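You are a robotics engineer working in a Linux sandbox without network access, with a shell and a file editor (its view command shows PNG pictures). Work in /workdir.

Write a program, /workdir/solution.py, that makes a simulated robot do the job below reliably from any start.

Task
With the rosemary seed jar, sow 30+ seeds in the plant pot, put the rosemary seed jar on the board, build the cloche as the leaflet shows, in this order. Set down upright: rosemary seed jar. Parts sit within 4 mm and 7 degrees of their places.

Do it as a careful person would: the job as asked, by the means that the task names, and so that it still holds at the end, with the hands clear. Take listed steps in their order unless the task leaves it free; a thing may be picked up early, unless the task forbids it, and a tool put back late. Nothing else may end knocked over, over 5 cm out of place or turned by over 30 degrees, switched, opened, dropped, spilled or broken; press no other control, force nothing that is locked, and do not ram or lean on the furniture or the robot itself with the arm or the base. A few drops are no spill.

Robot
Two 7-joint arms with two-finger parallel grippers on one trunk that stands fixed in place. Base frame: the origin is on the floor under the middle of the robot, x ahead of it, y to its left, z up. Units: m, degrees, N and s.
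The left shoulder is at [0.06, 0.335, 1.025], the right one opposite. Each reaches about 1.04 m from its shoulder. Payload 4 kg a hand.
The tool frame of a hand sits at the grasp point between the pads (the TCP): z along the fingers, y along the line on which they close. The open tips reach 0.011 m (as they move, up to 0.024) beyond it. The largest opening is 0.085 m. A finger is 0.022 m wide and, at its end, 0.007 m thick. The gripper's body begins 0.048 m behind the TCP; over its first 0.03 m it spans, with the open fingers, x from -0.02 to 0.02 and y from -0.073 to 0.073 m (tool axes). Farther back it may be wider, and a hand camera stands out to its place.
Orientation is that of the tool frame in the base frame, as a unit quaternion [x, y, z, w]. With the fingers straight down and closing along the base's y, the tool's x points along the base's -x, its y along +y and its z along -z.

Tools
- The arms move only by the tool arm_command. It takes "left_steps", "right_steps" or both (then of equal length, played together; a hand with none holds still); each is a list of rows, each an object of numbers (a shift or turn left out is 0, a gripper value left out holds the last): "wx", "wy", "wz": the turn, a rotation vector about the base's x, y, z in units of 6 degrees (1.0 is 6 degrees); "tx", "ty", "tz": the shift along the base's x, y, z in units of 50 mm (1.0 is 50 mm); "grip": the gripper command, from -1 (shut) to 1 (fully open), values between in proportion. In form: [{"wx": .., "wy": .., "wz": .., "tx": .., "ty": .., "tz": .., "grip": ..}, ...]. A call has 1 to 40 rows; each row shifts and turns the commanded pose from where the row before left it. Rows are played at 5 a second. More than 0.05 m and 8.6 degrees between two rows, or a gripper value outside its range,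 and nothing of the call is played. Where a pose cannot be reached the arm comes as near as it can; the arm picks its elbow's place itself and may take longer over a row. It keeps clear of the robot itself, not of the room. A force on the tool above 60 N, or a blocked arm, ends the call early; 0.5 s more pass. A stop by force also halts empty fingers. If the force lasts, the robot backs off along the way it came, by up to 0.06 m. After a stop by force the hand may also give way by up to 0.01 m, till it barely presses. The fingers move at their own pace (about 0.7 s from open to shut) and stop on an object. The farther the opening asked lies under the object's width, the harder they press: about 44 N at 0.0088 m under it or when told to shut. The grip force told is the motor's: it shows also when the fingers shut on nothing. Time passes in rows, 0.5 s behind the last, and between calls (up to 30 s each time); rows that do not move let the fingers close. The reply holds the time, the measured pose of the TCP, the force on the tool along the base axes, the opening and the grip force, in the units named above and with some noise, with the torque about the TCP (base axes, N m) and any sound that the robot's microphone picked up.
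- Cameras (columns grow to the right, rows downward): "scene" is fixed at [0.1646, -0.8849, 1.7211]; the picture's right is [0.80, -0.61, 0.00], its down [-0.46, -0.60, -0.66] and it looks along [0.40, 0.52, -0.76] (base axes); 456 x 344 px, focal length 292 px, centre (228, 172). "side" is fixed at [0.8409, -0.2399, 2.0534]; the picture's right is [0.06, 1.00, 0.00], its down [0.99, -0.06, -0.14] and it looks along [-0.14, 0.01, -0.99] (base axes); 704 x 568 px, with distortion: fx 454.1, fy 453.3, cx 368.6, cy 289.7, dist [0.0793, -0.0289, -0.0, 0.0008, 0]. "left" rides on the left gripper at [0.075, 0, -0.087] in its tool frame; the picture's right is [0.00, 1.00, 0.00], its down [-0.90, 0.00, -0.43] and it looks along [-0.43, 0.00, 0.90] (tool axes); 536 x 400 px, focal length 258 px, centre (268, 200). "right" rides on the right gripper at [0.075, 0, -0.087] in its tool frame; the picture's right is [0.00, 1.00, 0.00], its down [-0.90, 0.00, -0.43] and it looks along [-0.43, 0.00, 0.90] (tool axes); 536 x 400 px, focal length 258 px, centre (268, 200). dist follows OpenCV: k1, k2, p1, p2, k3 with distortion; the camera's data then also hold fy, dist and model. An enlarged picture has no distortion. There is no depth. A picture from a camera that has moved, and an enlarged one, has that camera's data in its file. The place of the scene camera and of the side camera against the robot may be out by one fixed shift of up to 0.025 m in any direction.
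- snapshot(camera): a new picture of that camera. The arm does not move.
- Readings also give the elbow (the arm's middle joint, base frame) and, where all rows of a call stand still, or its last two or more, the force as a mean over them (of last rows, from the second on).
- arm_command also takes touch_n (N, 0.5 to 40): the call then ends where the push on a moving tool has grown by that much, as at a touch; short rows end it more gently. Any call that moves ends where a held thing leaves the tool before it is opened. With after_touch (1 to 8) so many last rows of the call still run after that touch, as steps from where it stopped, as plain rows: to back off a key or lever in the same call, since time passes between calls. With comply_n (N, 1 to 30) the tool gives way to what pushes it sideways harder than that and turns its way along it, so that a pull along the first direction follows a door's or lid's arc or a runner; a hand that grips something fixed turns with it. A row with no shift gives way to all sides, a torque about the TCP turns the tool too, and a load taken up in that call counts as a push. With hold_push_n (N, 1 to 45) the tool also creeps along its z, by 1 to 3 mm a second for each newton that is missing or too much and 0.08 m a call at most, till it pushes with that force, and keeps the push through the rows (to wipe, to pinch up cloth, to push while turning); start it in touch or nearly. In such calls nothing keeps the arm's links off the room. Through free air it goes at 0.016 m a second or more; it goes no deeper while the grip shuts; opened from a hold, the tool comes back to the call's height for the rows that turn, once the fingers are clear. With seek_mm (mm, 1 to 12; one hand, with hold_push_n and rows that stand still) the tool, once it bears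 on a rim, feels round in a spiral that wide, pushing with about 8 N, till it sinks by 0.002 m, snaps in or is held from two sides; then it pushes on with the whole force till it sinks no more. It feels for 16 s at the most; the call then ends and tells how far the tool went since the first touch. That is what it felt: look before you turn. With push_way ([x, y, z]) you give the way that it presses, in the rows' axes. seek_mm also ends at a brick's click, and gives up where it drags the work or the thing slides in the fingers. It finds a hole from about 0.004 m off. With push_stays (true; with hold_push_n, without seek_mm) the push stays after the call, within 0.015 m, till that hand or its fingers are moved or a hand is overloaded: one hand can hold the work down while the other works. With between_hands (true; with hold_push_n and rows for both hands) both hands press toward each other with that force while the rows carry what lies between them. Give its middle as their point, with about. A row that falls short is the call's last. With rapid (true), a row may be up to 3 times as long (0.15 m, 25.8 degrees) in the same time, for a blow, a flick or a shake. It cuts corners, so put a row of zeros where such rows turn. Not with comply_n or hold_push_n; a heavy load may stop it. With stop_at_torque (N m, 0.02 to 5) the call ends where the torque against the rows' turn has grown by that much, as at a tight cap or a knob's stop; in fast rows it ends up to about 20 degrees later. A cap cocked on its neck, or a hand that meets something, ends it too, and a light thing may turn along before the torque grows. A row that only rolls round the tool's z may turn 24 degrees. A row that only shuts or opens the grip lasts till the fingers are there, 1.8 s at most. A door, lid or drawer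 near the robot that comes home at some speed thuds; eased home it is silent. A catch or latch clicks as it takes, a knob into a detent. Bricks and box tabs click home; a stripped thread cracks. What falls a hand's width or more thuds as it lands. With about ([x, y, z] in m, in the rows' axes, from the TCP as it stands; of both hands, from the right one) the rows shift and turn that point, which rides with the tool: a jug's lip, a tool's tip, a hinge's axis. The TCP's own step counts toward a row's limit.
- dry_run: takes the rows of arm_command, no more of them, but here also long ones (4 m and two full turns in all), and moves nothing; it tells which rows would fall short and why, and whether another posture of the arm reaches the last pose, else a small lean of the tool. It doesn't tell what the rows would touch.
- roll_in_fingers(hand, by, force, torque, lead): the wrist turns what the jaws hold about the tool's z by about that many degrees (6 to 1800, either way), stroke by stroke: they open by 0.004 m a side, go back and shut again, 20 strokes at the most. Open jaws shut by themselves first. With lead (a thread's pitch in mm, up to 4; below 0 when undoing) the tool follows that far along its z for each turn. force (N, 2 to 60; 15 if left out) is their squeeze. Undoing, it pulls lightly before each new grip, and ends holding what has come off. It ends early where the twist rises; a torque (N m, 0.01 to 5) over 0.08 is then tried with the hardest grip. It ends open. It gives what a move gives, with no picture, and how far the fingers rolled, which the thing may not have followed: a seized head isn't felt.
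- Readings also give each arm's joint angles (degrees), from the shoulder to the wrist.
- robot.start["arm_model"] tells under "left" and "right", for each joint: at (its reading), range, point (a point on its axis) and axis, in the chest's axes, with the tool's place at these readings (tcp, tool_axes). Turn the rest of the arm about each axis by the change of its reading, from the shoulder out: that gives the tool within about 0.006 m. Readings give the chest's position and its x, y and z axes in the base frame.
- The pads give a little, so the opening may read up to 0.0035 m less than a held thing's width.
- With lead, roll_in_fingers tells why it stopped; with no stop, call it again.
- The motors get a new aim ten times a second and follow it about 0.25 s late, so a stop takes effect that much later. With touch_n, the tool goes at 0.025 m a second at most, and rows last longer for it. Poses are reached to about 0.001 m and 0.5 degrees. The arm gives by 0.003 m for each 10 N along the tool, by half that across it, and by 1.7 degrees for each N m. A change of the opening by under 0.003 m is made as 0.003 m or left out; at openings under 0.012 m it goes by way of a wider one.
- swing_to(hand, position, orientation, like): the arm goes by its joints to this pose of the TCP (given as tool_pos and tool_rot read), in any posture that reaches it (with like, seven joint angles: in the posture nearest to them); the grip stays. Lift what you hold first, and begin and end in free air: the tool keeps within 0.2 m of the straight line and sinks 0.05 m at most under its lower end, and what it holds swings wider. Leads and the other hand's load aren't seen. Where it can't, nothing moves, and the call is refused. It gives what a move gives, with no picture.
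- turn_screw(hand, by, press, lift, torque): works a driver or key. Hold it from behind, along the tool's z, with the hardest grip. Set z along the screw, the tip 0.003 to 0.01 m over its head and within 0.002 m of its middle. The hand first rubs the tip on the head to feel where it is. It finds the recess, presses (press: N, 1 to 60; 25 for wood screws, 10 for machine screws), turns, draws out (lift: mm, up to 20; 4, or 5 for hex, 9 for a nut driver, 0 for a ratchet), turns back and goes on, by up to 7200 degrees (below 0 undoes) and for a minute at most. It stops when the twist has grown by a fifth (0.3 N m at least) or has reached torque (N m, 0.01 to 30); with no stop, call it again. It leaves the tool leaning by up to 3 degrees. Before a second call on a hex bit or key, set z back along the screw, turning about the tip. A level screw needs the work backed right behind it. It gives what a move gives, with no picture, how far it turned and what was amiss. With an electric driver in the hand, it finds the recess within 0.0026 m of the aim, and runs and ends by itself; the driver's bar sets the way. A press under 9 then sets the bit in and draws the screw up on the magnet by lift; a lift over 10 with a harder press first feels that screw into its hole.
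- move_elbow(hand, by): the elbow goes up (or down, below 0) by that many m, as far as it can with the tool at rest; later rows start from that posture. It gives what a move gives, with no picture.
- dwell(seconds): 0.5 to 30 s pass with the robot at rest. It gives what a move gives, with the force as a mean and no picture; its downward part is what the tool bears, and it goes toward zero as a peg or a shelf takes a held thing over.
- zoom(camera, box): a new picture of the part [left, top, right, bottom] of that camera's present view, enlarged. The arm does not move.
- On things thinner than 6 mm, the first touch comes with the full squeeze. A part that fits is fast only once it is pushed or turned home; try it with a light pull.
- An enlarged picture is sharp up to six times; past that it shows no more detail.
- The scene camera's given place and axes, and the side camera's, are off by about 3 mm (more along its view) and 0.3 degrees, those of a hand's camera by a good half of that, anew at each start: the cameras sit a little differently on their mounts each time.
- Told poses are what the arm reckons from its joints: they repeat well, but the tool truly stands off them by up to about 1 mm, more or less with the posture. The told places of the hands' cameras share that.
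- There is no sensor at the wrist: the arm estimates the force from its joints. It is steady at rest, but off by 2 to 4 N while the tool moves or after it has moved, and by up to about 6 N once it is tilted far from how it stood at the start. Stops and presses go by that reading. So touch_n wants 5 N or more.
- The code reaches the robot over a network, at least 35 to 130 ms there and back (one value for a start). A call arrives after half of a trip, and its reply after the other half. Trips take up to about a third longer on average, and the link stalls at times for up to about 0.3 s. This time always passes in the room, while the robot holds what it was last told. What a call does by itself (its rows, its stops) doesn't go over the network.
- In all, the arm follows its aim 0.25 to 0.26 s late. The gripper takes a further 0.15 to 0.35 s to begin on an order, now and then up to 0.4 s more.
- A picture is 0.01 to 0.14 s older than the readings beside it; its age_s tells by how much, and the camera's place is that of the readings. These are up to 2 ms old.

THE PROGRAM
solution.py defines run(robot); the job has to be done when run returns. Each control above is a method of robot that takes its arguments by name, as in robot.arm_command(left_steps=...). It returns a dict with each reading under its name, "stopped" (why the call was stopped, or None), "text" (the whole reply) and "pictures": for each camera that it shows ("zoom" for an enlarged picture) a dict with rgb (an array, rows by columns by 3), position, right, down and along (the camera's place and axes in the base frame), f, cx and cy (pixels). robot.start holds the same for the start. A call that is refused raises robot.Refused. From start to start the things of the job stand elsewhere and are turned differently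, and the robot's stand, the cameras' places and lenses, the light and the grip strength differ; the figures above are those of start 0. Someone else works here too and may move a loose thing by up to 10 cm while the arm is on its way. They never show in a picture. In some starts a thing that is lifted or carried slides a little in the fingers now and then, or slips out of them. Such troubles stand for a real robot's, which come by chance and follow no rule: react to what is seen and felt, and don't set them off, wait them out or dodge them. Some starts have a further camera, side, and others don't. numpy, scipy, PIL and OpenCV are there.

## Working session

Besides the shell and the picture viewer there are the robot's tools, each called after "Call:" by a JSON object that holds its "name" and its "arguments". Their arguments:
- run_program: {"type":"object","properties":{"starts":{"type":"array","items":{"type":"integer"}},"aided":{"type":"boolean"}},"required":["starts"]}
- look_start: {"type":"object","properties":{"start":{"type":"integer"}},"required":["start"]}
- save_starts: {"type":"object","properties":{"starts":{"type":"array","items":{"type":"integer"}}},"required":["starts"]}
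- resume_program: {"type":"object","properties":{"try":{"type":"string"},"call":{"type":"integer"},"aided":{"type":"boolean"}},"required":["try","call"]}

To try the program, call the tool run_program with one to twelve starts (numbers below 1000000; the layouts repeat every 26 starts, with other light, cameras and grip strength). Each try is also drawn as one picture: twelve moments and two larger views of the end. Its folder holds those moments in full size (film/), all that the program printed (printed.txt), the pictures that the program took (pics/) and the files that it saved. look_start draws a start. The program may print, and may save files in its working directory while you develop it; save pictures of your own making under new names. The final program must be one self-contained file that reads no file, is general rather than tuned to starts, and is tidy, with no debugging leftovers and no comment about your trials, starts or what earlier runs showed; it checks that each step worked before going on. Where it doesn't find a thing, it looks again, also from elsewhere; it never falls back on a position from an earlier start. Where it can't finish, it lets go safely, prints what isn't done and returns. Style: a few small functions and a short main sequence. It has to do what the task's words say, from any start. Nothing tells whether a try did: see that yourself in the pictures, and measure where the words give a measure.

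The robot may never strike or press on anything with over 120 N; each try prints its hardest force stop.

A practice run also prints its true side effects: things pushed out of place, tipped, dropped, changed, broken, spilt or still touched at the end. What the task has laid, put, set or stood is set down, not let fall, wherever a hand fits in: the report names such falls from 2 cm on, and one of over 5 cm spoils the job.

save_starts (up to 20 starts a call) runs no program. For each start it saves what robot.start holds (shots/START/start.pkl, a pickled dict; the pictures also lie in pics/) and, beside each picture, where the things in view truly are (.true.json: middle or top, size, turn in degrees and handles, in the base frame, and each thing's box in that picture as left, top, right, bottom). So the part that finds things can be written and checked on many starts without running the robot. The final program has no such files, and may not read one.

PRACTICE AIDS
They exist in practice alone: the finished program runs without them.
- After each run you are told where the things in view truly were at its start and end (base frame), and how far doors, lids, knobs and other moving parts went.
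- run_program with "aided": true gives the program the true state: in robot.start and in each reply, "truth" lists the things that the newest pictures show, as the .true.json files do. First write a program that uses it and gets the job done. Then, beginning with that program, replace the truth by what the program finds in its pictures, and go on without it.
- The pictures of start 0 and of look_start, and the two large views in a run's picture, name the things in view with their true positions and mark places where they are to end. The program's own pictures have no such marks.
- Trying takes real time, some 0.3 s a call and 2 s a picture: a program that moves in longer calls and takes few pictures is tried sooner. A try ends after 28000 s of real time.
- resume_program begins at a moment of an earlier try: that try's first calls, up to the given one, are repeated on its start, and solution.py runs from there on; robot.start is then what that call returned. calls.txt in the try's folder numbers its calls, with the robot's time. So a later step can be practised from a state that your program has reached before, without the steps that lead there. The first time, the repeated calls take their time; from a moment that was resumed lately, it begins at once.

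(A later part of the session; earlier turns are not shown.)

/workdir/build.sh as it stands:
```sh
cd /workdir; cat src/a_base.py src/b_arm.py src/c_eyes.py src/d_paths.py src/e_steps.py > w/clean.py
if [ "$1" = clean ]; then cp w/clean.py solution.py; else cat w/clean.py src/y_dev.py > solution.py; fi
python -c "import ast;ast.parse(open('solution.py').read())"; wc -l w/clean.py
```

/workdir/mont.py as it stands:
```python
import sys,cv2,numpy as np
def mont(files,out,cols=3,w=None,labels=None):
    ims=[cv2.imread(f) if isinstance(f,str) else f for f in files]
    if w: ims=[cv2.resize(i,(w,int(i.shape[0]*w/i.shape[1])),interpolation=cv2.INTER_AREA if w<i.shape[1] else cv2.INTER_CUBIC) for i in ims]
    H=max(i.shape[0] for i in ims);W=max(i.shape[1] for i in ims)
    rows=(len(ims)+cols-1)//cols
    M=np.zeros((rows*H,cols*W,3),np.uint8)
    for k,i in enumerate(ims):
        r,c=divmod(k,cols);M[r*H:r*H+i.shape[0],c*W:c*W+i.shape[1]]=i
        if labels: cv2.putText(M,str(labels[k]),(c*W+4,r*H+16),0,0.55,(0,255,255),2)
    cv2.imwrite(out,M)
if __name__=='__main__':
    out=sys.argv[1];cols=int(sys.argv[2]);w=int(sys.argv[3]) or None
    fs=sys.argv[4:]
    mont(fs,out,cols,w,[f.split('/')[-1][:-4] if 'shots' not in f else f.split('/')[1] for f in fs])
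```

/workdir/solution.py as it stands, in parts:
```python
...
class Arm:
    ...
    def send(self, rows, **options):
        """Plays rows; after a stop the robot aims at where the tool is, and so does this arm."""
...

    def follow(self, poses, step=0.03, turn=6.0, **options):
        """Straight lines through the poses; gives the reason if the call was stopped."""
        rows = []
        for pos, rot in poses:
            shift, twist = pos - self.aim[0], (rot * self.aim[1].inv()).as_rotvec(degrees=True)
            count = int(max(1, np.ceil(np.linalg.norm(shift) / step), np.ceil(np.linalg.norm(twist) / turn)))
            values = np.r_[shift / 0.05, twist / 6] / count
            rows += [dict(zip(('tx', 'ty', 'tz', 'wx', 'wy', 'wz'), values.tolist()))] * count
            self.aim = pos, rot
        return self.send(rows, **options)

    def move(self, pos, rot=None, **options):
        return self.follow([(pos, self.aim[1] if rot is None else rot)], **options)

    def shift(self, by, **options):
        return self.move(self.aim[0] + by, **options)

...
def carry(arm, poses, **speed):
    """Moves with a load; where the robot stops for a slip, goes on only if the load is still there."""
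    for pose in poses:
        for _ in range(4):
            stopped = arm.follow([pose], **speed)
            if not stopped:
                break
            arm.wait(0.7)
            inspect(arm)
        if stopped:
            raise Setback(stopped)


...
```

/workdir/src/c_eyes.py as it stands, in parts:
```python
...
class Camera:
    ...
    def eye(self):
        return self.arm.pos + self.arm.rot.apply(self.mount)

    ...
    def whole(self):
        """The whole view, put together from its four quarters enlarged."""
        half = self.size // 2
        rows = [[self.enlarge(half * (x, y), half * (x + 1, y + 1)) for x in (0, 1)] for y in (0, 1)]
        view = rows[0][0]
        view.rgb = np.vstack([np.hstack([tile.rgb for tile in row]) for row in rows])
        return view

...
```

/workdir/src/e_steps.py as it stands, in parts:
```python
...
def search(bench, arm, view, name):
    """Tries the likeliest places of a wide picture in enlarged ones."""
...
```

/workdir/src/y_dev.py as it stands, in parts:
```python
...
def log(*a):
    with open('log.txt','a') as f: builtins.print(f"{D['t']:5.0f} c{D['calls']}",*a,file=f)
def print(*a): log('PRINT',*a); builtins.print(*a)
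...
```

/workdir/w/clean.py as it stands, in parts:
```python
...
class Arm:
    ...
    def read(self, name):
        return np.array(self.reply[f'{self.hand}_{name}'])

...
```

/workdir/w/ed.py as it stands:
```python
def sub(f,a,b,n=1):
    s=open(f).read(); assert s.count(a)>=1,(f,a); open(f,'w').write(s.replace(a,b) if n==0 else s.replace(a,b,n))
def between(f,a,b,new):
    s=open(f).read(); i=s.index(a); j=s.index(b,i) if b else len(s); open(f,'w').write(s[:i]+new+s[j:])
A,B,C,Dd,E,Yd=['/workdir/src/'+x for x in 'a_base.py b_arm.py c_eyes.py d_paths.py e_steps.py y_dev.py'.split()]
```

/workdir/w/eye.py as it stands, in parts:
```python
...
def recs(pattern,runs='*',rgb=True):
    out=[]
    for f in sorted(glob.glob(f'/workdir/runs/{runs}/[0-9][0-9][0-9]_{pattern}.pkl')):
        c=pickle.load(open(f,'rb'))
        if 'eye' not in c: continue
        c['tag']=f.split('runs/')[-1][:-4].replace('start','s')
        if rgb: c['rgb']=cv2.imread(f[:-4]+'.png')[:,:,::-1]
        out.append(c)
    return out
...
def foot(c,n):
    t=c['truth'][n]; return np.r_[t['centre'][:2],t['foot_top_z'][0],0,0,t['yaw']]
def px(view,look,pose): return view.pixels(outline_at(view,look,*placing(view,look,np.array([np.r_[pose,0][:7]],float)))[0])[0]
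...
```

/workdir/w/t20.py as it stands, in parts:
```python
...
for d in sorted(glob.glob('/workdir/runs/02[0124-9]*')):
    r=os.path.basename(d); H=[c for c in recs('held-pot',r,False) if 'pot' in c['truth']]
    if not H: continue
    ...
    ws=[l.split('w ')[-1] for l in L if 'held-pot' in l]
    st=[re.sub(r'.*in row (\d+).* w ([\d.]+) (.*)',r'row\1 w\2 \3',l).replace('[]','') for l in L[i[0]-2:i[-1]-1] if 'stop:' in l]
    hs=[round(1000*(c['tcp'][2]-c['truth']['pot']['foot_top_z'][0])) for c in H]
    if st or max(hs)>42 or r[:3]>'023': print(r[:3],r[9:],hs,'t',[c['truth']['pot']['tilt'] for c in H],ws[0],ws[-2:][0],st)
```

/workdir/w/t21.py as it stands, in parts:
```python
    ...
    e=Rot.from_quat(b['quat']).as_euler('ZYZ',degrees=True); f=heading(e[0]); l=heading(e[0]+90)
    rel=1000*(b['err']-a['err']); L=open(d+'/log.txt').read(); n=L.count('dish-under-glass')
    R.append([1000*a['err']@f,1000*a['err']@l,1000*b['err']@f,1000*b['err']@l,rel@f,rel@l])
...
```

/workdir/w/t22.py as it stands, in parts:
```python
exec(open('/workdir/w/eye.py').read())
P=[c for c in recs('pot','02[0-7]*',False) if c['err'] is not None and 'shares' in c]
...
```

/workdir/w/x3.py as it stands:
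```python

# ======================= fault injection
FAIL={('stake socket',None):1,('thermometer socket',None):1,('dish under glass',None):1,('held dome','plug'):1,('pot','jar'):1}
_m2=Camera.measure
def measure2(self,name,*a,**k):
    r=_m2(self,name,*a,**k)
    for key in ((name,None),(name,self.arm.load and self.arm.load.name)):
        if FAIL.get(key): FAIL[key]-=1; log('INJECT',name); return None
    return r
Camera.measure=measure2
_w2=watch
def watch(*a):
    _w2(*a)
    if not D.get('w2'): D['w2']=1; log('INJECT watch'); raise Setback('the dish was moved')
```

Call:
{"name": "run_program", "arguments": {"starts": [69,70,71,72,63,56,40,55], "aided": true}}

```text
start 69: the program ran to its end; ended at 185 s after 131 calls; force stops 0; side effects: spilled 5 ml or g; something was spilt; picture: runs/030_start69/film.png
truly, at the start (base frame, m): rosemary seed jar middle [0.626, 0.253, 0.843], turned -86.0 degrees; plant pot middle [0.791, -0.174, 0.846], turned 148.0 degrees; board top [0.562, -0.096, 0.808], turned -91.0 degrees; cloche dish middle [0.562, -0.096, 0.826], turned -91.0 degrees; plant stake middle [0.522, 0.137, 0.869], turned -91.0 degrees; stem thermometer middle [0.615, 0.14, 0.869], turned -91.0 degrees; clear dome middle [0.557, -0.291, 0.901], turned -91.0 degrees; vent plug middle [0.615, 0.052, 0.82], turned -91.0 degrees; cloche board middle [0.562, -0.096, 0.804], turned -91.0 degrees; stake holder middle [0.567, 0.139, 0.823], turned -91.0 degrees
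truly, at the end (base frame, m): rosemary seed jar middle [0.626, 0.253, 0.843], turned -86.0 degrees; plant pot middle [0.563, -0.097, 0.878], turned 149.0 degrees; board top [0.562, -0.096, 0.808], turned -91.0 degrees; cloche dish middle [0.562, -0.096, 0.826], turned -91.0 degrees; plant stake middle [0.522, 0.137, 0.869], turned -91.0 degrees; stem thermometer middle [0.615, 0.14, 0.869], turned -91.0 degrees; clear dome middle [0.557, -0.291, 0.901], turned -91.0 degrees; vent plug middle [0.615, 0.052, 0.82], turned -91.0 degrees; cloche board middle [0.562, -0.096, 0.804], turned -91.0 degrees; stake holder middle [0.567, 0.139, 0.823], turned -91.0 degrees; label drawer middle [0.621, -0.1, 0.689], slid to 0.0 (shut 0.0, open 0.3); wooden dibber middle [0.735, 0.201, 0.813], turned 82.0 degrees; teaspoon middle [0.86, 0.125, 0.81], turned 7.0 degrees; plant label middle [0.745, -0.4, 0.804], turned -80.0 degrees; soil tamper middle [0.825, 0.23, 0.839], turned -90.0 degrees
truly, parts that move: label drawer slides from 0 (shut) to 300 (open) mm: 0 at the start, 0 to 0 on the way, 0 at the end; mister trigger turns from 0 (shut) to 20 (open) degrees: -0 at the start, -0 to -0 on the way, -0 at the end; mister nozzle turns from 0 (shut) to 90 (open) degrees: 90 at the start, 90 to 90 on the way, 90 at the end
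Setback: the dish was moved.
Setback: the dish was moved.

start 70: the program ran to its end; ended at 190 s after 128 calls; force stops 0; side effects: none; picture: runs/030_start70/film.png
truly, at the start (base frame, m): rosemary seed jar middle [0.706, 0.379, 0.843], turned -95.0 degrees; plant pot middle [0.898, 0.094, 0.846], turned 78.0 degrees; board top [0.66, 0.016, 0.808], turned -90.0 degrees; cloche dish middle [0.66, 0.016, 0.826], turned -90.0 degrees; plant stake middle [0.615, 0.249, 0.869], turned -90.0 degrees; stem thermometer middle [0.708, 0.254, 0.869], turned -90.0 degrees; clear dome middle [0.66, -0.179, 0.901], turned -90.0 degrees; vent plug middle [0.71, 0.166, 0.82], turned -90.0 degrees; cloche leaflet middle [0.682, -0.563, 0.933], turned -91.0 degrees; stake holder middle [0.66, 0.251, 0.823], turned -90.0 degrees
truly, at the end (base frame, m): rosemary seed jar middle [0.706, 0.379, 0.843], turned -95.0 degrees; plant pot middle [0.66, 0.017, 0.878], turned 77.0 degrees; board top [0.66, 0.016, 0.808], turned -90.0 degrees; cloche dish middle [0.66, 0.016, 0.826], turned -90.0 degrees; plant stake middle [0.615, 0.249, 0.869], turned -90.0 degrees; stem thermometer middle [0.708, 0.254, 0.869], turned -90.0 degrees; clear dome middle [0.66, -0.179, 0.901], turned -90.0 degrees; vent plug middle [0.71, 0.166, 0.82], turned -90.0 degrees; cloche board middle [0.66, 0.016, 0.804], turned -90.0 degrees; label drawer middle [0.721, 0.05, 0.689], slid to 0.0 (shut 0.0, open 0.3); stake holder middle [0.66, 0.251, 0.823], turned -90.0 degrees; plant label middle [0.845, -0.25, 0.804], turned -80.0 degrees; wooden dibber middle [0.835, 0.351, 0.813], turned 82.0 degrees
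truly, parts that move: label drawer slides from 0 (shut) to 300 (open) mm: 0 at the start, 0 to 0 on the way, 0 at the end
Setback: the dish was moved.
Setback: the dish was moved.

start 71: the program ran to its end; ended at 188 s after 129 calls; force stops 0; side effects: none; picture: runs/030_start71/film.png
truly, at the start (base frame, m): rosemary seed jar middle [0.648, 0.411, 0.843], turned -83.0 degrees; plant pot middle [0.89, -0.119, 0.846], turned 83.0 degrees; board top [0.623, 0.007, 0.808], turned -92.0 degrees; cloche dish middle [0.623, 0.007, 0.826], turned -92.0 degrees; plant stake middle [0.584, 0.241, 0.869], turned -92.0 degrees; stem thermometer middle [0.677, 0.243, 0.869], turned -91.0 degrees; clear dome middle [0.618, -0.188, 0.901], turned -92.0 degrees; vent plug middle [0.677, 0.156, 0.82], turned -92.0 degrees; cloche leaflet middle [0.611, -0.59, 0.933], turned -87.0 degrees; stake holder middle [0.629, 0.242, 0.823], turned -92.0 degrees
truly, at the end (base frame, m): rosemary seed jar middle [0.648, 0.411, 0.843], turned -83.0 degrees; plant pot middle [0.624, 0.009, 0.878], turned 87.0 degrees; board top [0.623, 0.007, 0.808], turned -92.0 degrees; cloche dish middle [0.623, 0.007, 0.826], turned -92.0 degrees; plant stake middle [0.584, 0.241, 0.869], turned -92.0 degrees; stem thermometer middle [0.677, 0.243, 0.869], turned -91.0 degrees; clear dome middle [0.618, -0.188, 0.901], turned -92.0 degrees; vent plug middle [0.677, 0.156, 0.82], turned -92.0 degrees; cloche board middle [0.623, 0.007, 0.804], turned -92.0 degrees; stake holder middle [0.629, 0.242, 0.823], turned -92.0 degrees; label drawer middle [0.671, 0.05, 0.689], slid to 0.0 (shut 0.0, open 0.3); wooden dibber middle [0.785, 0.351, 0.813], turned 82.0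 degrees; plant label middle [0.795, -0.25, 0.804], turned -80.0 degrees
truly, parts that move: mister nozzle turns from 0 (shut) to 90 (open) degrees: 90 at the start, 90 to 90 on the way, 90 at the end; mister trigger turns from 0 (shut) to 20 (open) degrees: -0 at the start, -0 to -0 on the way, -0 at the end; label drawer slides from 0 (shut) to 300 (open) mm: 0 at the start, 0 to 0 on the way, 0 at the end
Setback: the dish was moved.
Setback: the dish was moved.

start 72: the program ran to its end; ended at 187 s after 124 calls; force stops 0; side effects: none; picture: runs/030_start72/film.png
truly, at the start (base frame, m): rosemary seed jar middle [0.666, 0.416, 0.843], turned -79.0 degrees; plant pot middle [0.909, 0.007, 0.846], turned 99.0 degrees; board top [0.665, 0.063, 0.808], turned -86.0 degrees; cloche dish middle [0.665, 0.063, 0.826], turned -86.0 degrees; plant stake middle [0.605, 0.292, 0.869], turned -86.0 degrees; stem thermometer middle [0.697, 0.303, 0.869], turned -86.0 degrees; clear dome middle [0.678, -0.131, 0.901], turned -86.0 degrees; vent plug middle [0.705, 0.216, 0.82], turned -86.0 degrees; stake holder middle [0.65, 0.298, 0.823], turned -86.0 degrees
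truly, at the end (base frame, m): rosemary seed jar middle [0.666, 0.416, 0.843], turned -79.0 degrees; plant pot middle [0.667, 0.063, 0.878], turned 86.0 degrees; board top [0.665, 0.063, 0.808], turned -86.0 degrees; cloche dish middle [0.665, 0.063, 0.826], turned -86.0 degrees; plant stake middle [0.605, 0.292, 0.869], turned -86.0 degrees; stem thermometer middle [0.697, 0.303, 0.869], turned -86.0 degrees; clear dome middle [0.678, -0.131, 0.901], turned -86.0 degrees; vent plug middle [0.705, 0.216, 0.82], turned -86.0 degrees; cloche board middle [0.665, 0.063, 0.804], turned -86.0 degrees; stake holder middle [0.65, 0.298, 0.823], turned -86.0 degrees; label drawer middle [0.721, 0.05, 0.689], slid to 0.0 (shut 0.0, open 0.3); wooden dibber middle [0.835, 0.351, 0.813], turned 82.0 degrees; teaspoon middle [0.96, 0.275, 0.81], turned 7.0 degrees; soil tamper middle [0.925, 0.38, 0.839], turned -90.0 degrees; plant label middle [0.845, -0.249, 0.804], turned -80.0 degrees
truly, parts that move: label drawer slides from 0 (shut) to 300 (open) mm: 0 at the start, 0 to 0 on the way, 0 at the end
Setback: the dish was moved.
Setback: the dish was moved.

start 63: the program ran to its end; ended at 185 s after 126 calls; force stops 0; side effects: none; picture: runs/030_start63/film.png
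truly, at the start (base frame, m): rosemary seed jar middle [0.578, 0.326, 0.843], turned -78.0 degrees; plant pot middle [0.856, 0.03, 0.846], turned -174.0 degrees; board top [0.575, -0.032, 0.808], turned -89.0 degrees; cloche dish middle [0.575, -0.032, 0.826], turned -89.0 degrees; plant stake middle [0.527, 0.2, 0.869], turned -89.0 degrees; stem thermometer middle [0.62, 0.206, 0.869], turned -89.0 degrees; clear dome middle [0.577, -0.227, 0.901], turned -89.0 degrees; vent plug middle [0.623, 0.118, 0.82], turned -89.0 degrees; cloche board middle [0.575, -0.032, 0.804], turned -89.0 degrees; stake holder middle [0.572, 0.203, 0.823], turned -89.0 degrees
truly, at the end (base frame, m): rosemary seed jar middle [0.578, 0.326, 0.843], turned -78.0 degrees; plant pot middle [0.573, -0.033, 0.878], turned -174.0 degrees; board top [0.575, -0.032, 0.808], turned -89.0 degrees; cloche dish middle [0.575, -0.032, 0.826], turned -89.0 degrees; plant stake middle [0.527, 0.2, 0.869], turned -89.0 degrees; stem thermometer middle [0.62, 0.206, 0.869], turned -89.0 degrees; clear dome middle [0.577, -0.227, 0.901], turned -89.0 degrees; vent plug middle [0.623, 0.118, 0.82], turned -89.0 degrees; cloche board middle [0.575, -0.032, 0.804], turned -89.0 degrees; label drawer middle [0.621, -0.05, 0.689], slid to 0.0 (shut 0.0, open 0.3); stake holder middle [0.572, 0.203, 0.823], turned -89.0 degrees; wooden dibber middle [0.735, 0.251, 0.813], turned 82.0 degrees; plant label middle [0.745, -0.349, 0.804], turned -80.0 degrees
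truly, parts that move: label drawer slides from 0 (shut) to 300 (open) mm: 0 at the start, 0 to 0 on the way, 0 at the end
Setback: the dish was moved.
Setback: the dish was moved.

start 56: the program ran to its end; ended at 178 s after 130 calls; force stops 0; side effects: none; picture: runs/030_start56/film.png
truly, at the start (base frame, m): rosemary seed jar middle [0.681, 0.268, 0.843], turned -84.0 degrees; plant pot middle [0.86, -0.174, 0.846], turned -76.0 degrees; board top [0.617, -0.075, 0.808], turned -90.0 degrees; cloche dish middle [0.617, -0.075, 0.826], turned -90.0 degrees; plant stake middle [0.571, 0.157, 0.869], turned -90.0 degrees; stem thermometer middle [0.664, 0.163, 0.869], turned -90.0 degrees; clear dome middle [0.618, -0.27, 0.901], turned -90.0 degrees; vent plug middle [0.666, 0.075, 0.82], turned -90.0 degrees; stake holder middle [0.616, 0.16, 0.823], turned -90.0 degrees; cloche leaflet middle [0.603, -0.642, 0.933], turned -92.0 degrees
truly, at the end (base frame, m): rosemary seed jar middle [0.681, 0.268, 0.843], turned -84.0 degrees; plant pot middle [0.615, -0.075, 0.878], turned -87.0 degrees; board top [0.617, -0.075, 0.808], turned -90.0 degrees; cloche dish middle [0.617, -0.075, 0.826], turned -90.0 degrees; plant stake middle [0.571, 0.157, 0.869], turned -90.0 degrees; stem thermometer middle [0.664, 0.163, 0.869], turned -90.0 degrees; clear dome middle [0.618, -0.27, 0.901], turned -90.0 degrees; vent plug middle [0.666, 0.075, 0.82], turned -90.0 degrees; cloche board middle [0.617, -0.075, 0.804], turned -90.0 degrees; stake holder middle [0.616, 0.16, 0.823], turned -90.0 degrees; label drawer middle [0.671, -0.1, 0.689], slid to 0.0 (shut 0.0, open 0.3); wooden dibber middle [0.785, 0.201, 0.813], turned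 82.0 degrees; soil tamper middle [0.875, 0.23, 0.839], turned -90.0 degrees; teaspoon middle [0.91, 0.125, 0.81], turned 7.0 degrees
truly, parts that move: label drawer slides from 0 (shut) to 300 (open) mm: 0 at the start, 0 to 0 on the way, 0 at the end; mister nozzle turns from 0 (shut) to 90 (open) degrees: 90 at the start, 90 to 90 on the way, 90 at the end; mister trigger turns from 0 (shut) to 20 (open) degrees: -0 at the start, -0 to -0 on the way, -0 at the end
Setback: the dish was moved.
Setback: the dish was moved.

start 40: the program ran to its end; ended at 179 s after 124 calls; force stops 0; side effects: none; picture: runs/030_start40/film.png
truly, at the start (base frame, m): rosemary seed jar middle [0.701, 0.389, 0.843], turned -82.0 degrees; plant pot middle [0.978, 0.019, 0.846], turned -180.0 degrees; board top [0.673, 0.038, 0.808], turned -92.0 degrees; cloche dish middle [0.673, 0.038, 0.826], turned -92.0 degrees; plant stake middle [0.638, 0.273, 0.869], turned -92.0 degrees; stem thermometer middle [0.73, 0.274, 0.869], turned -92.0 degrees; clear dome middle [0.665, -0.157, 0.901], turned -92.0 degrees; vent plug middle [0.729, 0.186, 0.82], turned -92.0 degrees; stake holder middle [0.683, 0.273, 0.823], turned -92.0 degrees
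truly, at the end (base frame, m): rosemary seed jar middle [0.701, 0.389, 0.843], turned -82.0 degrees; plant pot middle [0.673, 0.039, 0.878], turned -179.0 degrees; board top [0.673, 0.038, 0.808], turned -92.0 degrees; cloche dish middle [0.673, 0.038, 0.826], turned -92.0 degrees; plant stake middle [0.638, 0.273, 0.869], turned -92.0 degrees; stem thermometer middle [0.731, 0.274, 0.869], turned -92.0 degrees; clear dome middle [0.665, -0.157, 0.901], turned -92.0 degrees; vent plug middle [0.729, 0.186, 0.82], turned -92.0 degrees; cloche board middle [0.673, 0.038, 0.804], turned -92.0 degrees; stake holder middle [0.683, 0.273, 0.823], turned -92.0 degrees; label drawer middle [0.721, 0.05, 0.689], slid to 0.0 (shut 0.0, open 0.3); wooden dibber middle [0.835, 0.351, 0.813], turned 82.0 degrees; plant label middle [0.845, -0.25, 0.804], turned -80.0 degrees
truly, parts that move: label drawer slides from 0 (shut) to 300 (open) mm: 0 at the start, 0 to 0 on the way, 0 at the end
Setback: the dish was moved.
Setback: the dish was moved.

start 55: the program ran to its end; ended at 217 s after 127 calls; force stops 0; side effects: none; picture: runs/030_start55/film.png
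truly, at the start (base frame, m): rosemary seed jar middle [0.65, 0.39, 0.843], turned -87.0 degrees; plant pot middle [0.877, -0.103, 0.846], turned -118.0 degrees; board top [0.616, 0.029, 0.808], turned -91.0 degrees; cloche dish middle [0.616, 0.029, 0.826], turned -91.0 degrees; plant stake middle [0.577, 0.263, 0.869], turned -91.0 degrees; stem thermometer middle [0.67, 0.265, 0.869], turned -91.0 degrees; clear dome middle [0.612, -0.166, 0.901], turned -91.0 degrees; vent plug middle [0.67, 0.178, 0.82], turned -91.0 degrees; stake holder middle [0.622, 0.264, 0.823], turned -91.0 degrees; cloche board middle [0.616, 0.029, 0.804], turned -91.0 degrees; wooden dibber middle [0.785, 0.351, 0.813], turned 82.0 degrees
truly, at the end (base frame, m): rosemary seed jar middle [0.65, 0.39, 0.843], turned -87.0 degrees; plant pot middle [0.617, 0.03, 0.878], turned -130.0 degrees; board top [0.616, 0.029, 0.808], turned -91.0 degrees; cloche dish middle [0.616, 0.029, 0.826], turned -91.0 degrees; plant stake middle [0.577, 0.263, 0.869], turned -91.0 degrees; stem thermometer middle [0.67, 0.265, 0.869], turned -91.0 degrees; clear dome middle [0.612, -0.166, 0.901], turned -91.0 degrees; vent plug middle [0.67, 0.178, 0.82], turned -91.0 degrees; cloche board middle [0.616, 0.029, 0.804], turned -91.0 degrees; stake holder middle [0.622, 0.264, 0.823], turned -91.0 degrees; label drawer middle [0.671, 0.05, 0.689], slid to 0.0 (shut 0.0, open 0.3); wooden dibber middle [0.785, 0.351, 0.813], turned 82.0 degrees; teaspoon middle [0.91, 0.275, 0.81], turned 7.0 degrees; plant label middle [0.795, -0.25, 0.804], turned -80.0 degrees; soil tamper middle [0.875, 0.38, 0.839], turned -90.0 degrees
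truly, parts that move: mister nozzle turns from 0 (shut) to 90 (open) degrees: 90 at the start, 90 to 90 on the way, 90 at the end; mister trigger turns from 0 (shut) to 20 (open) degrees: -0 at the start, -0 to -0 on the way, -0 at the end; label drawer slides from 0 (shut) to 300 (open) mm: 0 at the start, 0 to 0 on the way, 0 at the end
Setback: the dish was moved.
Setback: the dish was moved.
```

```bash
cd /workdir && cat > w/t23.py <<'E'
exec(open('/workdir/w/eye.py').read())
import os,re
for d in sorted(glob.glob('/workdir/runs/'+sys.argv[1])):
    r=os.path.basename(d); H={c['tag'].split('/')[1]:c for c in recs('held-pot',r,False)}; out=[]
    for l in open(d+'/log.txt'):
        m=re.search(r'(see|NOT) (\d+_held-pot) (\S+).* w (\S+) f (\S+)',l)
        if m:
            c=H[m[2]]; t=c['truth'].get('pot'); out.append('%s%d/t%d/f%s'%('!'*(m[1]=='NOT'),round(1000*(c['tcp'][2]-t['foot_top_z'][0])),t['tilt'],m[5]))
        elif 'begin' in l and 'l70' in l: out.append('|')
        elif 'stop:' in l and ('row 1' not in l or 'row 1 ' in l): out.append('<'+re.sub(r'.*in row (\d+).* w ([\d.]+) (.*)\n',r'r\1 \2\3',l).replace('[]','')[:40]+'>')
    print(r[9:],' '.join(out))
E
python w/t23.py '030*'; grep -h held-pot runs/030_start7[01]/log.txt | cut -c1-130 | head -12
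```

```text
40 | 47/t0/f2.9 48/t1/f3.7 | 47/t0/f3.5 47/t1/f3.3 | 47/t0/f3.6 48/t1/f3.5 48/t1/f3.4 46/t0/f4.2
55 | 48/t0/f4.2 47/t1/f3.2 | 48/t0/f3.2 47/t1/f3.2 | 50/t0/f3.5 49/t1/f3.5 49/t1/f3.6 44/t0/f4.4
56 | 46/t0/f7.3 49/t2/f7.8 | 47/t0/f3.5 49/t1/f3.5 | 48/t0/f3.6 49/t1/f3.7 49/t1/f3.7 45/t0/f3.8
63 | 46/t0/f4.3 47/t1/f4.1 | 47/t0/f5.3 47/t0/f4.9 | 46/t0/f4.2 47/t0/f4.8 46/t0/f4.5 45/t0/f3.9
69 | <r1 0.0772> 46/t1/f1.1 51/t1/f1.5 | 46/t0/f1.1 <r3 0.0768> 49/t2/f1.2 50/t2/f1.4 | <r1 0.0768> 48/t1/f1.3 49/t1/f1.6 50/t0/f0.9 52/t2/f1.4 48/t0/f2.8
70 | 47/t0/f3.6 48/t1/f3.4 | 47/t0/f3.3 47/t1/f2.9 | 46/t0/f3.8 46/t1/f3.2 47/t0/f3.3 45/t0/f2.9
71 | 46/t0/f3.8 48/t1/f4.3 | 48/t0/f4.5 49/t1/f4.9 | 48/t0/f3.7 58/t5/f3.8 52/t1/f3.6 51/t0/f3.9
72 | 48/t0/f4.0 50/t2/f3.7 | 48/t0/f3.9 50/t2/f3.7 | 48/t0/f3.3 48/t1/f3.0 49/t2/f3.6 45/t0/f3.4
   57 c35   see 017_held-pot 0.79 1.00 d [3.1 -0.1 -1.1] err [0.7 0.1 -0.2] tilt 0.9/0 w 77.6 f 3.6
   64 c39   see 018_held-pot 0.77 1.00 d [-0.0 0.2 -0.1] err [0.5 -0.0 0.6] tilt 0.3/1 w 77.6 f 3.4
  114 c74   see 027_held-pot 0.78 1.00 d [2.5 -1.4 -0.6] err [1.6 0.3 0.3] tilt 0.8/0 w 77.6 f 3.3
  121 c78   see 028_held-pot 0.75 1.00 d [-0.3 0.2 0.0] err [1.2 0.1 0.3] tilt 0.3/1 w 77.6 f 2.9
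  168 c111   see 037_held-pot 0.80 1.00 d [2.1 0.5 -0.8] err [0.5 -0.1 -0.2] tilt 0.7/0 w 77.6 f 3.8
  175 c115   see 038_held-pot 0.77 1.00 d [0.3 -0.3 0.1] err [1.6 -0.1 -0.3] tilt 0.3/1 w 77.6 f 3.2
  179 c120   see 039_held-pot 0.76 1.00 d [-0.3 -0.3 -0.1] err [0.4 -0.1 0.1] tilt 0.3/0 w 77.6 f 3.3
  185 c124   see 040_held-pot 0.77 1.00 d [0.0 -0.2 1.7] err [0.4 0.3 -0.2] tilt 0.2/0 w 77.6 f 2.9
   51 c32   see 016_held-pot 0.72 1.00 d [2.3 -2.4 -0.5] err [2.0 -1.0 -0.4] tilt 1.2/0 w 77.6 f 3.8
   58 c36   see 017_held-pot 0.72 1.00 d [-0.3 0.6 0.0] err [1.3 -1.0 1.7] tilt 0.6/1 w 77.6 f 4.3
  108 c71   see 026_held-pot 0.69 1.00 d [3.2 -2.1 -0.8] err [1.9 -1.2 -0.1] tilt 1.3/0 w 78.0 f 4.5
  115 c75   see 027_held-pot 0.70 1.00 d [-0.3 0.5 -0.2] err [1.6 -1.8 1.3] tilt 0.3/1 w 78.0 f 4.9
```

```bash
cd /workdir && cat > w/x4.py <<'E'

def run(robot):
    h=min(('left','right'),key=lambda h:robot.start[h+'_tool_pos'][2])
    out=[]
    for w in np.arange(0.0795,0.055,-0.0031):
        a=robot.arm_command(**{h+'_steps':[{'grip':w/0.0425-1}]}); r=robot.dwell(seconds=0.8); r2=robot.dwell(seconds=2)
        out.append('%.1f: w%.1f f%.1f/%.1f %s'%(1000*w,1000*r[h+'_width'],r[h+'_finger_force'],r2[h+'_finger_force'],[l for x in (a,r,r2) for l in x['text'].split('\n') if 'heard' in l] or ''))
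    builtins.print(' | '.join(out))
E
sh build.sh; cat w/x4.py >> solution.py; for s in 69 63 56; do grep -B2 -m1 held-pot runs/030_start$s/log.txt | cut -c1-120; done; grep held-pot runs/030_start56/log.txt | cut -c90-130 | head -3
```

```text
1133 w/clean.py
   49 c26   see 015_pot 0.68 0.99 d [0.4 -0.9 0.1] err [0.3 -0.6 0.3] 
   53 c28 stop: stopped in row 1 (right hand): the held thing left the tool; F [0.3, -0.2, 0.3] w 0.0772 []
   56 c31   see 016_held-pot 0.78 1.00 d [3.3 -4.1 -2.6] err [1.6 -1.9 -1.0] tilt 1.6/1 w 77.2 f 1.1
   47 c27   see 015_pot 0.81 1.00 d [0.1 0.4 -0.2] err [0.5 -0.0 -0.0] 
   48 c29   see 016_pot 0.73 1.00 d [0.0 0.0 0.2] err [0.5 0.0 0.1] 
   53 c34   see 017_held-pot 0.77 1.00 d [2.4 -1.0 -0.4] err [0.5 0.3 -0.1] tilt 0.6/0 w 77.5 f 4.3
   39 c26   see 014_pot 0.84 1.00 d [-0.4 -0.2 -0.4] err [0.7 0.1 0.9] 
   40 c28   see 015_pot 0.73 1.00 d [1.0 -0.0 -0.2] err [0.8 0.1 0.7] 
   46 c33   see 016_held-pot 0.73 1.00 d [4.0 -3.0 -1.9] err [2.1 -1.7 -1.4] tilt 2.3/0 w 76.0 f 7.3
 76.0 f 7.3
75.6 f 7.8
 77.6 f 3.5
```

Call:
{"name": "resume_program", "arguments": {"try": "030_start69", "call": 27}}

```text
start 69: the program ran to its end; ended at 92 s after 24 calls; force stops 0; side effects: pot broken; pot is still touched; picture: runs/031_start69/film.png
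truly, at the start (base frame, m): rosemary seed jar middle [0.626, 0.253, 0.843], turned -86.0 degrees; plant pot middle [0.791, -0.174, 0.846], turned 148.0 degrees; board top [0.562, -0.096, 0.808], turned -91.0 degrees; cloche dish middle [0.562, -0.096, 0.826], turned -91.0 degrees; plant stake middle [0.522, 0.137, 0.869], turned -91.0 degrees; stem thermometer middle [0.615, 0.14, 0.869], turned -91.0 degrees; clear dome middle [0.557, -0.291, 0.901], turned -91.0 degrees; vent plug middle [0.615, 0.052, 0.82], turned -91.0 degrees; cloche board middle [0.562, -0.096, 0.804], turned -91.0 degrees; stake holder middle [0.567, 0.139, 0.823], turned -91.0 degrees
truly, at the end (base frame, m): rosemary seed jar middle [0.626, 0.253, 0.843], turned -86.0 degrees; plant pot middle [0.794, -0.178, 0.846], turned 147.0 degrees; board top [0.562, -0.096, 0.808], turned -91.0 degrees; cloche dish middle [0.562, -0.096, 0.826], turned -91.0 degrees; plant stake middle [0.522, 0.137, 0.869], turned -91.0 degrees; stem thermometer middle [0.615, 0.14, 0.869], turned -91.0 degrees; clear dome middle [0.557, -0.291, 0.901], turned -91.0 degrees; vent plug middle [0.615, 0.052, 0.82], turned -91.0 degrees; plant label middle [0.745, -0.4, 0.804], turned -80.0 degrees; cloche board middle [0.562, -0.096, 0.804], turned -91.0 degrees; label drawer middle [0.621, -0.1, 0.689], slid to 0.0 (shut 0.0, open 0.3); lined paper middle [1.042, -0.08, 0.804]; teaspoon middle [0.86, 0.125, 0.81], turned 7.0 degrees; wooden dibber middle [0.735, 0.201, 0.813], turned 82.0 degrees; watering can middle [1.04, -0.46, 0.897], turned 180.0 degrees; stake holder middle [0.567, 0.139, 0.823], turned -91.0 degrees
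truly, parts that move: label drawer slides from 0 (shut) to 300 (open) mm: 0 at the start, 0 to 0 on the way, 0 at the end
79.5: w80.0 f2.2/2.2  | 76.4: w78.0 f3.4/3.5  | 73.3: w76.0 f10.1/9.9  | 70.2: w73.6 f13.5/12.7  | 67.1: w71.6 f14.1/13.6  | 64.0: w68.4 f15.7/16.1 ['heard: crack'] | 60.9: w65.5 f14.5/14.7  | 57.8: w63.1 f16.3/15.9
```

Call:
{"name": "resume_program", "arguments": {"try": "030_start63", "call": 30}}

```text
start 63: the program ran to its end; ended at 92 s after 24 calls; force stops 0; side effects: pot broken; pot is still touched; picture: runs/032_start63/film.png
truly, at the start (base frame, m): rosemary seed jar middle [0.578, 0.326, 0.843], turned -78.0 degrees; plant pot middle [0.856, 0.03, 0.846], turned -174.0 degrees; board top [0.575, -0.032, 0.808], turned -89.0 degrees; cloche dish middle [0.575, -0.032, 0.826], turned -89.0 degrees; plant stake middle [0.527, 0.2, 0.869], turned -89.0 degrees; stem thermometer middle [0.62, 0.206, 0.869], turned -89.0 degrees; clear dome middle [0.577, -0.227, 0.901], turned -89.0 degrees; vent plug middle [0.623, 0.118, 0.82], turned -89.0 degrees; cloche board middle [0.575, -0.032, 0.804], turned -89.0 degrees; stake holder middle [0.572, 0.203, 0.823], turned -89.0 degrees
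truly, at the end (base frame, m): rosemary seed jar middle [0.578, 0.326, 0.843], turned -78.0 degrees; plant pot middle [0.861, 0.028, 0.846], turned -174.0 degrees; board top [0.575, -0.032, 0.808], turned -89.0 degrees; cloche dish middle [0.575, -0.032, 0.826], turned -89.0 degrees; plant stake middle [0.527, 0.2, 0.869], turned -89.0 degrees; stem thermometer middle [0.62, 0.206, 0.869], turned -89.0 degrees; clear dome middle [0.577, -0.227, 0.901], turned -89.0 degrees; vent plug middle [0.623, 0.118, 0.82], turned -89.0 degrees; teaspoon middle [0.86, 0.175, 0.81], turned 7.0 degrees; lined paper middle [1.042, -0.03, 0.804]; wooden dibber middle [0.735, 0.251, 0.813], turned 82.0 degrees; soil tamper middle [0.825, 0.28, 0.839], turned -90.0 degrees; empty pot middle [0.95, 0.27, 0.846], turned -66.0 degrees; cloche board middle [0.575, -0.032, 0.804], turned -89.0 degrees; label drawer middle [0.621, -0.05, 0.689], slid to 0.0 (shut 0.0, open 0.3); stake holder middle [0.572, 0.203, 0.823], turned -89.0 degrees
truly, parts that move: label drawer slides from 0 (shut) to 300 (open) mm: 0 at the start, 0 to 0 on the way, 0 at the end
79.5: w80.2 f2.4/1.9  | 76.4: w77.1 f5.0/5.4  | 73.3: w74.9 f7.9/8.3  | 70.2: w72.6 f12.7/12.7  | 67.1: w69.9 f15.1/14.4 ['heard: crack'] | 64.0: w66.9 f14.2/14.0  | 60.9: w64.2 f15.8/15.8  | 57.8: w61.6 f17.1/17.5
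```

```bash
cd /workdir && python - <<'E'
import cv2,glob,numpy as np
fs=sorted(glob.glob('runs/030_start69/*whole.png')); print(fs)
ims=[cv2.imread(f)[60:480,480:900] for f in fs[1:3]]+[cv2.resize(cv2.imread(sorted(glob.glob('runs/030_start69/*_pot.png'))[-1]),(560,420))]
ims=[(255*(i/255)**0.75).astype(np.uint8) for i in ims]
cv2.imwrite('w/o.png',np.hstack(ims))
E
grep "held-pot\|stop\|whole\|begin" runs/030_start69/log.txt | cut -c1-140
```

```text
['runs/030_start69/001_whole.png', 'runs/030_start69/018_whole.png', 'runs/030_start69/029_whole.png']
   18 c2 begin ('right', 'y0 l36', ['l0', 'r0', 'l1'])
   40 c16 begin ('right', 'y-36 l70', ['l3', 'r1'])
   53 c28 stop: stopped in row 1 (right hand): the held thing left the tool; F [0.3, -0.2, 0.3] w 0.0772 []
   56 c31   see 016_held-pot 0.78 1.00 d [3.3 -4.1 -2.6] err [1.6 -1.9 -1.0] tilt 1.6/1 w 77.2 f 1.1
   61 c35   see 017_held-pot 0.66 0.99 d [0.8 -1.8 -3.7] err [3.6 -2.6 0.4] tilt 1.4/1 w 77.2 f 1.5
   86 c48 begin ('right', 'y0 l36', ['l0', 'r0'])
   93 c55 begin ('right', 'y-36 l70', ['l3', 'r1'])
  108 c70   see 026_held-pot 0.75 1.00 d [2.7 -2.7 -2.1] err [1.2 -1.9 -1.6] tilt 2.3/0 w 76.8 f 1.1
  109 c71 stop: stopped in row 3 (right hand): the held thing left the tool; F [-1.7, -1.3, 0.1] w 0.0768 []
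  111 c73   see 027_held-pot 0.73 1.00 d [0.5 0.3 -0.4] err [1.8 -1.8 0.2] tilt 1.0/2 w 76.8 f 1.2
  116 c77   see 028_held-pot 0.66 1.00 d [1.4 -0.4 -0.7] err [2.2 -2.4 1.2] tilt 0.9/2 w 76.8 f 1.4
  141 c90 begin ('right', 'y0 l36', ['l0', 'r0'])
  148 c97 begin ('right', 'y-36 l70', ['l2', 'r1'])
  163 c111 stop: stopped in row 1 (right hand): the held thing left the tool; F [1.7, -0.4, -1.5] w 0.0768 []
  164 c113   see 037_held-pot 0.75 1.00 d [3.7 -2.2 -3.2] err [1.7 -1.8 -0.4] tilt 2.0/1 w 76.8 f 1.3
  166 c115   see 038_held-pot 0.77 1.00 d [0.4 0.2 -0.2] err [1.6 -2.3 0.2] tilt 2.3/1 w 76.8 f 1.6
  172 c119   see 039_held-pot 0.65 1.00 d [2.2 -3.1 -3.1] err [3.9 -3.2 -1.7] tilt 1.7/0 w 76.8 f 0.9
  173 c121   see 040_held-pot 0.64 1.00 d [0.6 0.8 0.3] err [2.2 -2.1 0.1] tilt 2.2/2 w 76.8 f 1.4
  180 c127   see 041_held-pot 0.67 1.00 d [0.6 -1.3 2.5] err [1.8 -1.8 -1.0] tilt 2.0/0 w 77.5 f 2.8
```

View /workdir/w/o.png

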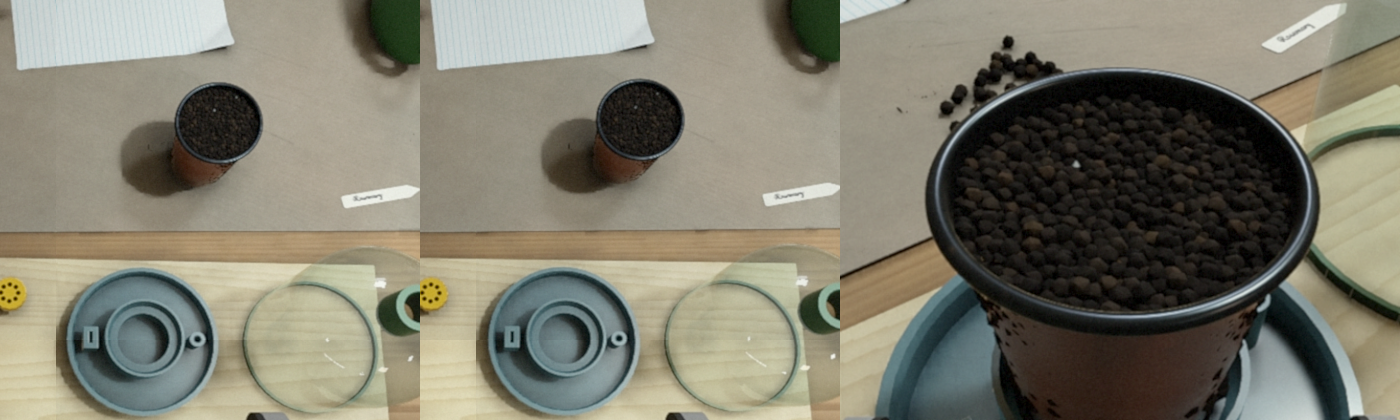

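```bash
cd /workdir && python - <<'E'
exec(open('w/ed.py').read())
between(B,"    def follow(","    def shift(",'''    def move(self, pos, rot=None, step=0.03, turn=6.0, **options):
        """A straight line to a pose, eased in and out; gives the reason if the call was stopped."""
        rot = self.aim[1] if rot is None else rot
        shift, twist = pos - self.aim[0], (rot * self.aim[1].inv()).as_rotvec(degrees=True)
        time = np.linspace(0, 1, 2 + int(1.5 * max(np.linalg.norm(shift) / step, np.linalg.norm(twist) / turn)))
        rows = np.outer(np.diff(time ** 2 * (3 - 2 * time)), np.r_[shift / 0.05, twist / 6])
        self.aim = pos, rot
        return self.send([dict(zip(('tx', 'ty', 'tz', 'wx', 'wy', 'wz'), row)) for row in rows.tolist()], **options)

''')
sub(E,"arm.follow([pose], ","arm.move(*pose, ",0)
E
grep -n "follow" src/*.py; sh build.sh; cat w/x3.py >> solution.py; python - <<'E'
import numpy as np
for n in (0,0.5,0.66,0.67,1,1.3,1.34,2,5,10):
    t=np.linspace(0,1,2+int(1.5*n)); print(n,len(t)-1,round(np.diff(t**2*(3-2*t)).max()*n,2),end=' | ')
E
```

```text
src/e_steps.py:324:    """The rod passes the pot's rim a little to the outside, and drops the last bit as the fingers cannot follow."""
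src/x_aided.py:66:            if not arm.follow([p],**o): break
src/x_aided.py:81:    old=b.at[name].copy(); peek(b,arm,name+'_high'); arm.follow(path[1:2]); say(arm,'near')
src/x_aided.py:107:    arm.follow(path[1:9]); say(arm,'roll'); peek(b,arm,'pour1'); arm.follow(path[9:12],turn=3); say(arm,'poured'); b.robot.dwell(seconds=1); peek(b,arm,'pour2')
src/x_aided.py:108:    arm.follow(path[12:],turn=8); say(arm,'back'); peek(b,arm,'pourback')
src/x_aided.py:111:    arm.grip(0.085); hold(None); arm.follow(path[2:3],step=0.015); peek(b,arm,'jar_set',path[1][0],0.12,update=['jar'],show=['jar']); rise(arm)
src/x_aided.py:126:    arm.grip(0.085); hold(None); arm.follow(path[2:3],step=0.012); peek(b,arm,'pot_set',b.at['dish']+0.06*Z,0.22,update=['pot','dish'],show=['pot','dish']); rise(arm); peek(b,arm,'pot_high')
src/x_aided.py:160:    arm.grip(0.085); hold(None); arm.follow(path[2:3],step=0.015); peek(b,arm,'dome_set',b.at['dome']*0+b.at['dish']+0.19*Z,0.08,update=['dome'],show=['dome','dish']); rise(arm)
1128 w/clean.py
0 1 0.0 | 0.5 1 0.5 | 0.66 1 0.66 | 0.67 2 0.34 | 1 2 0.5 | 1.3 2 0.65 | 1.34 3 0.65 | 2 4 0.69 | 5 8 0.92 | 10 16 0.93 | 
```

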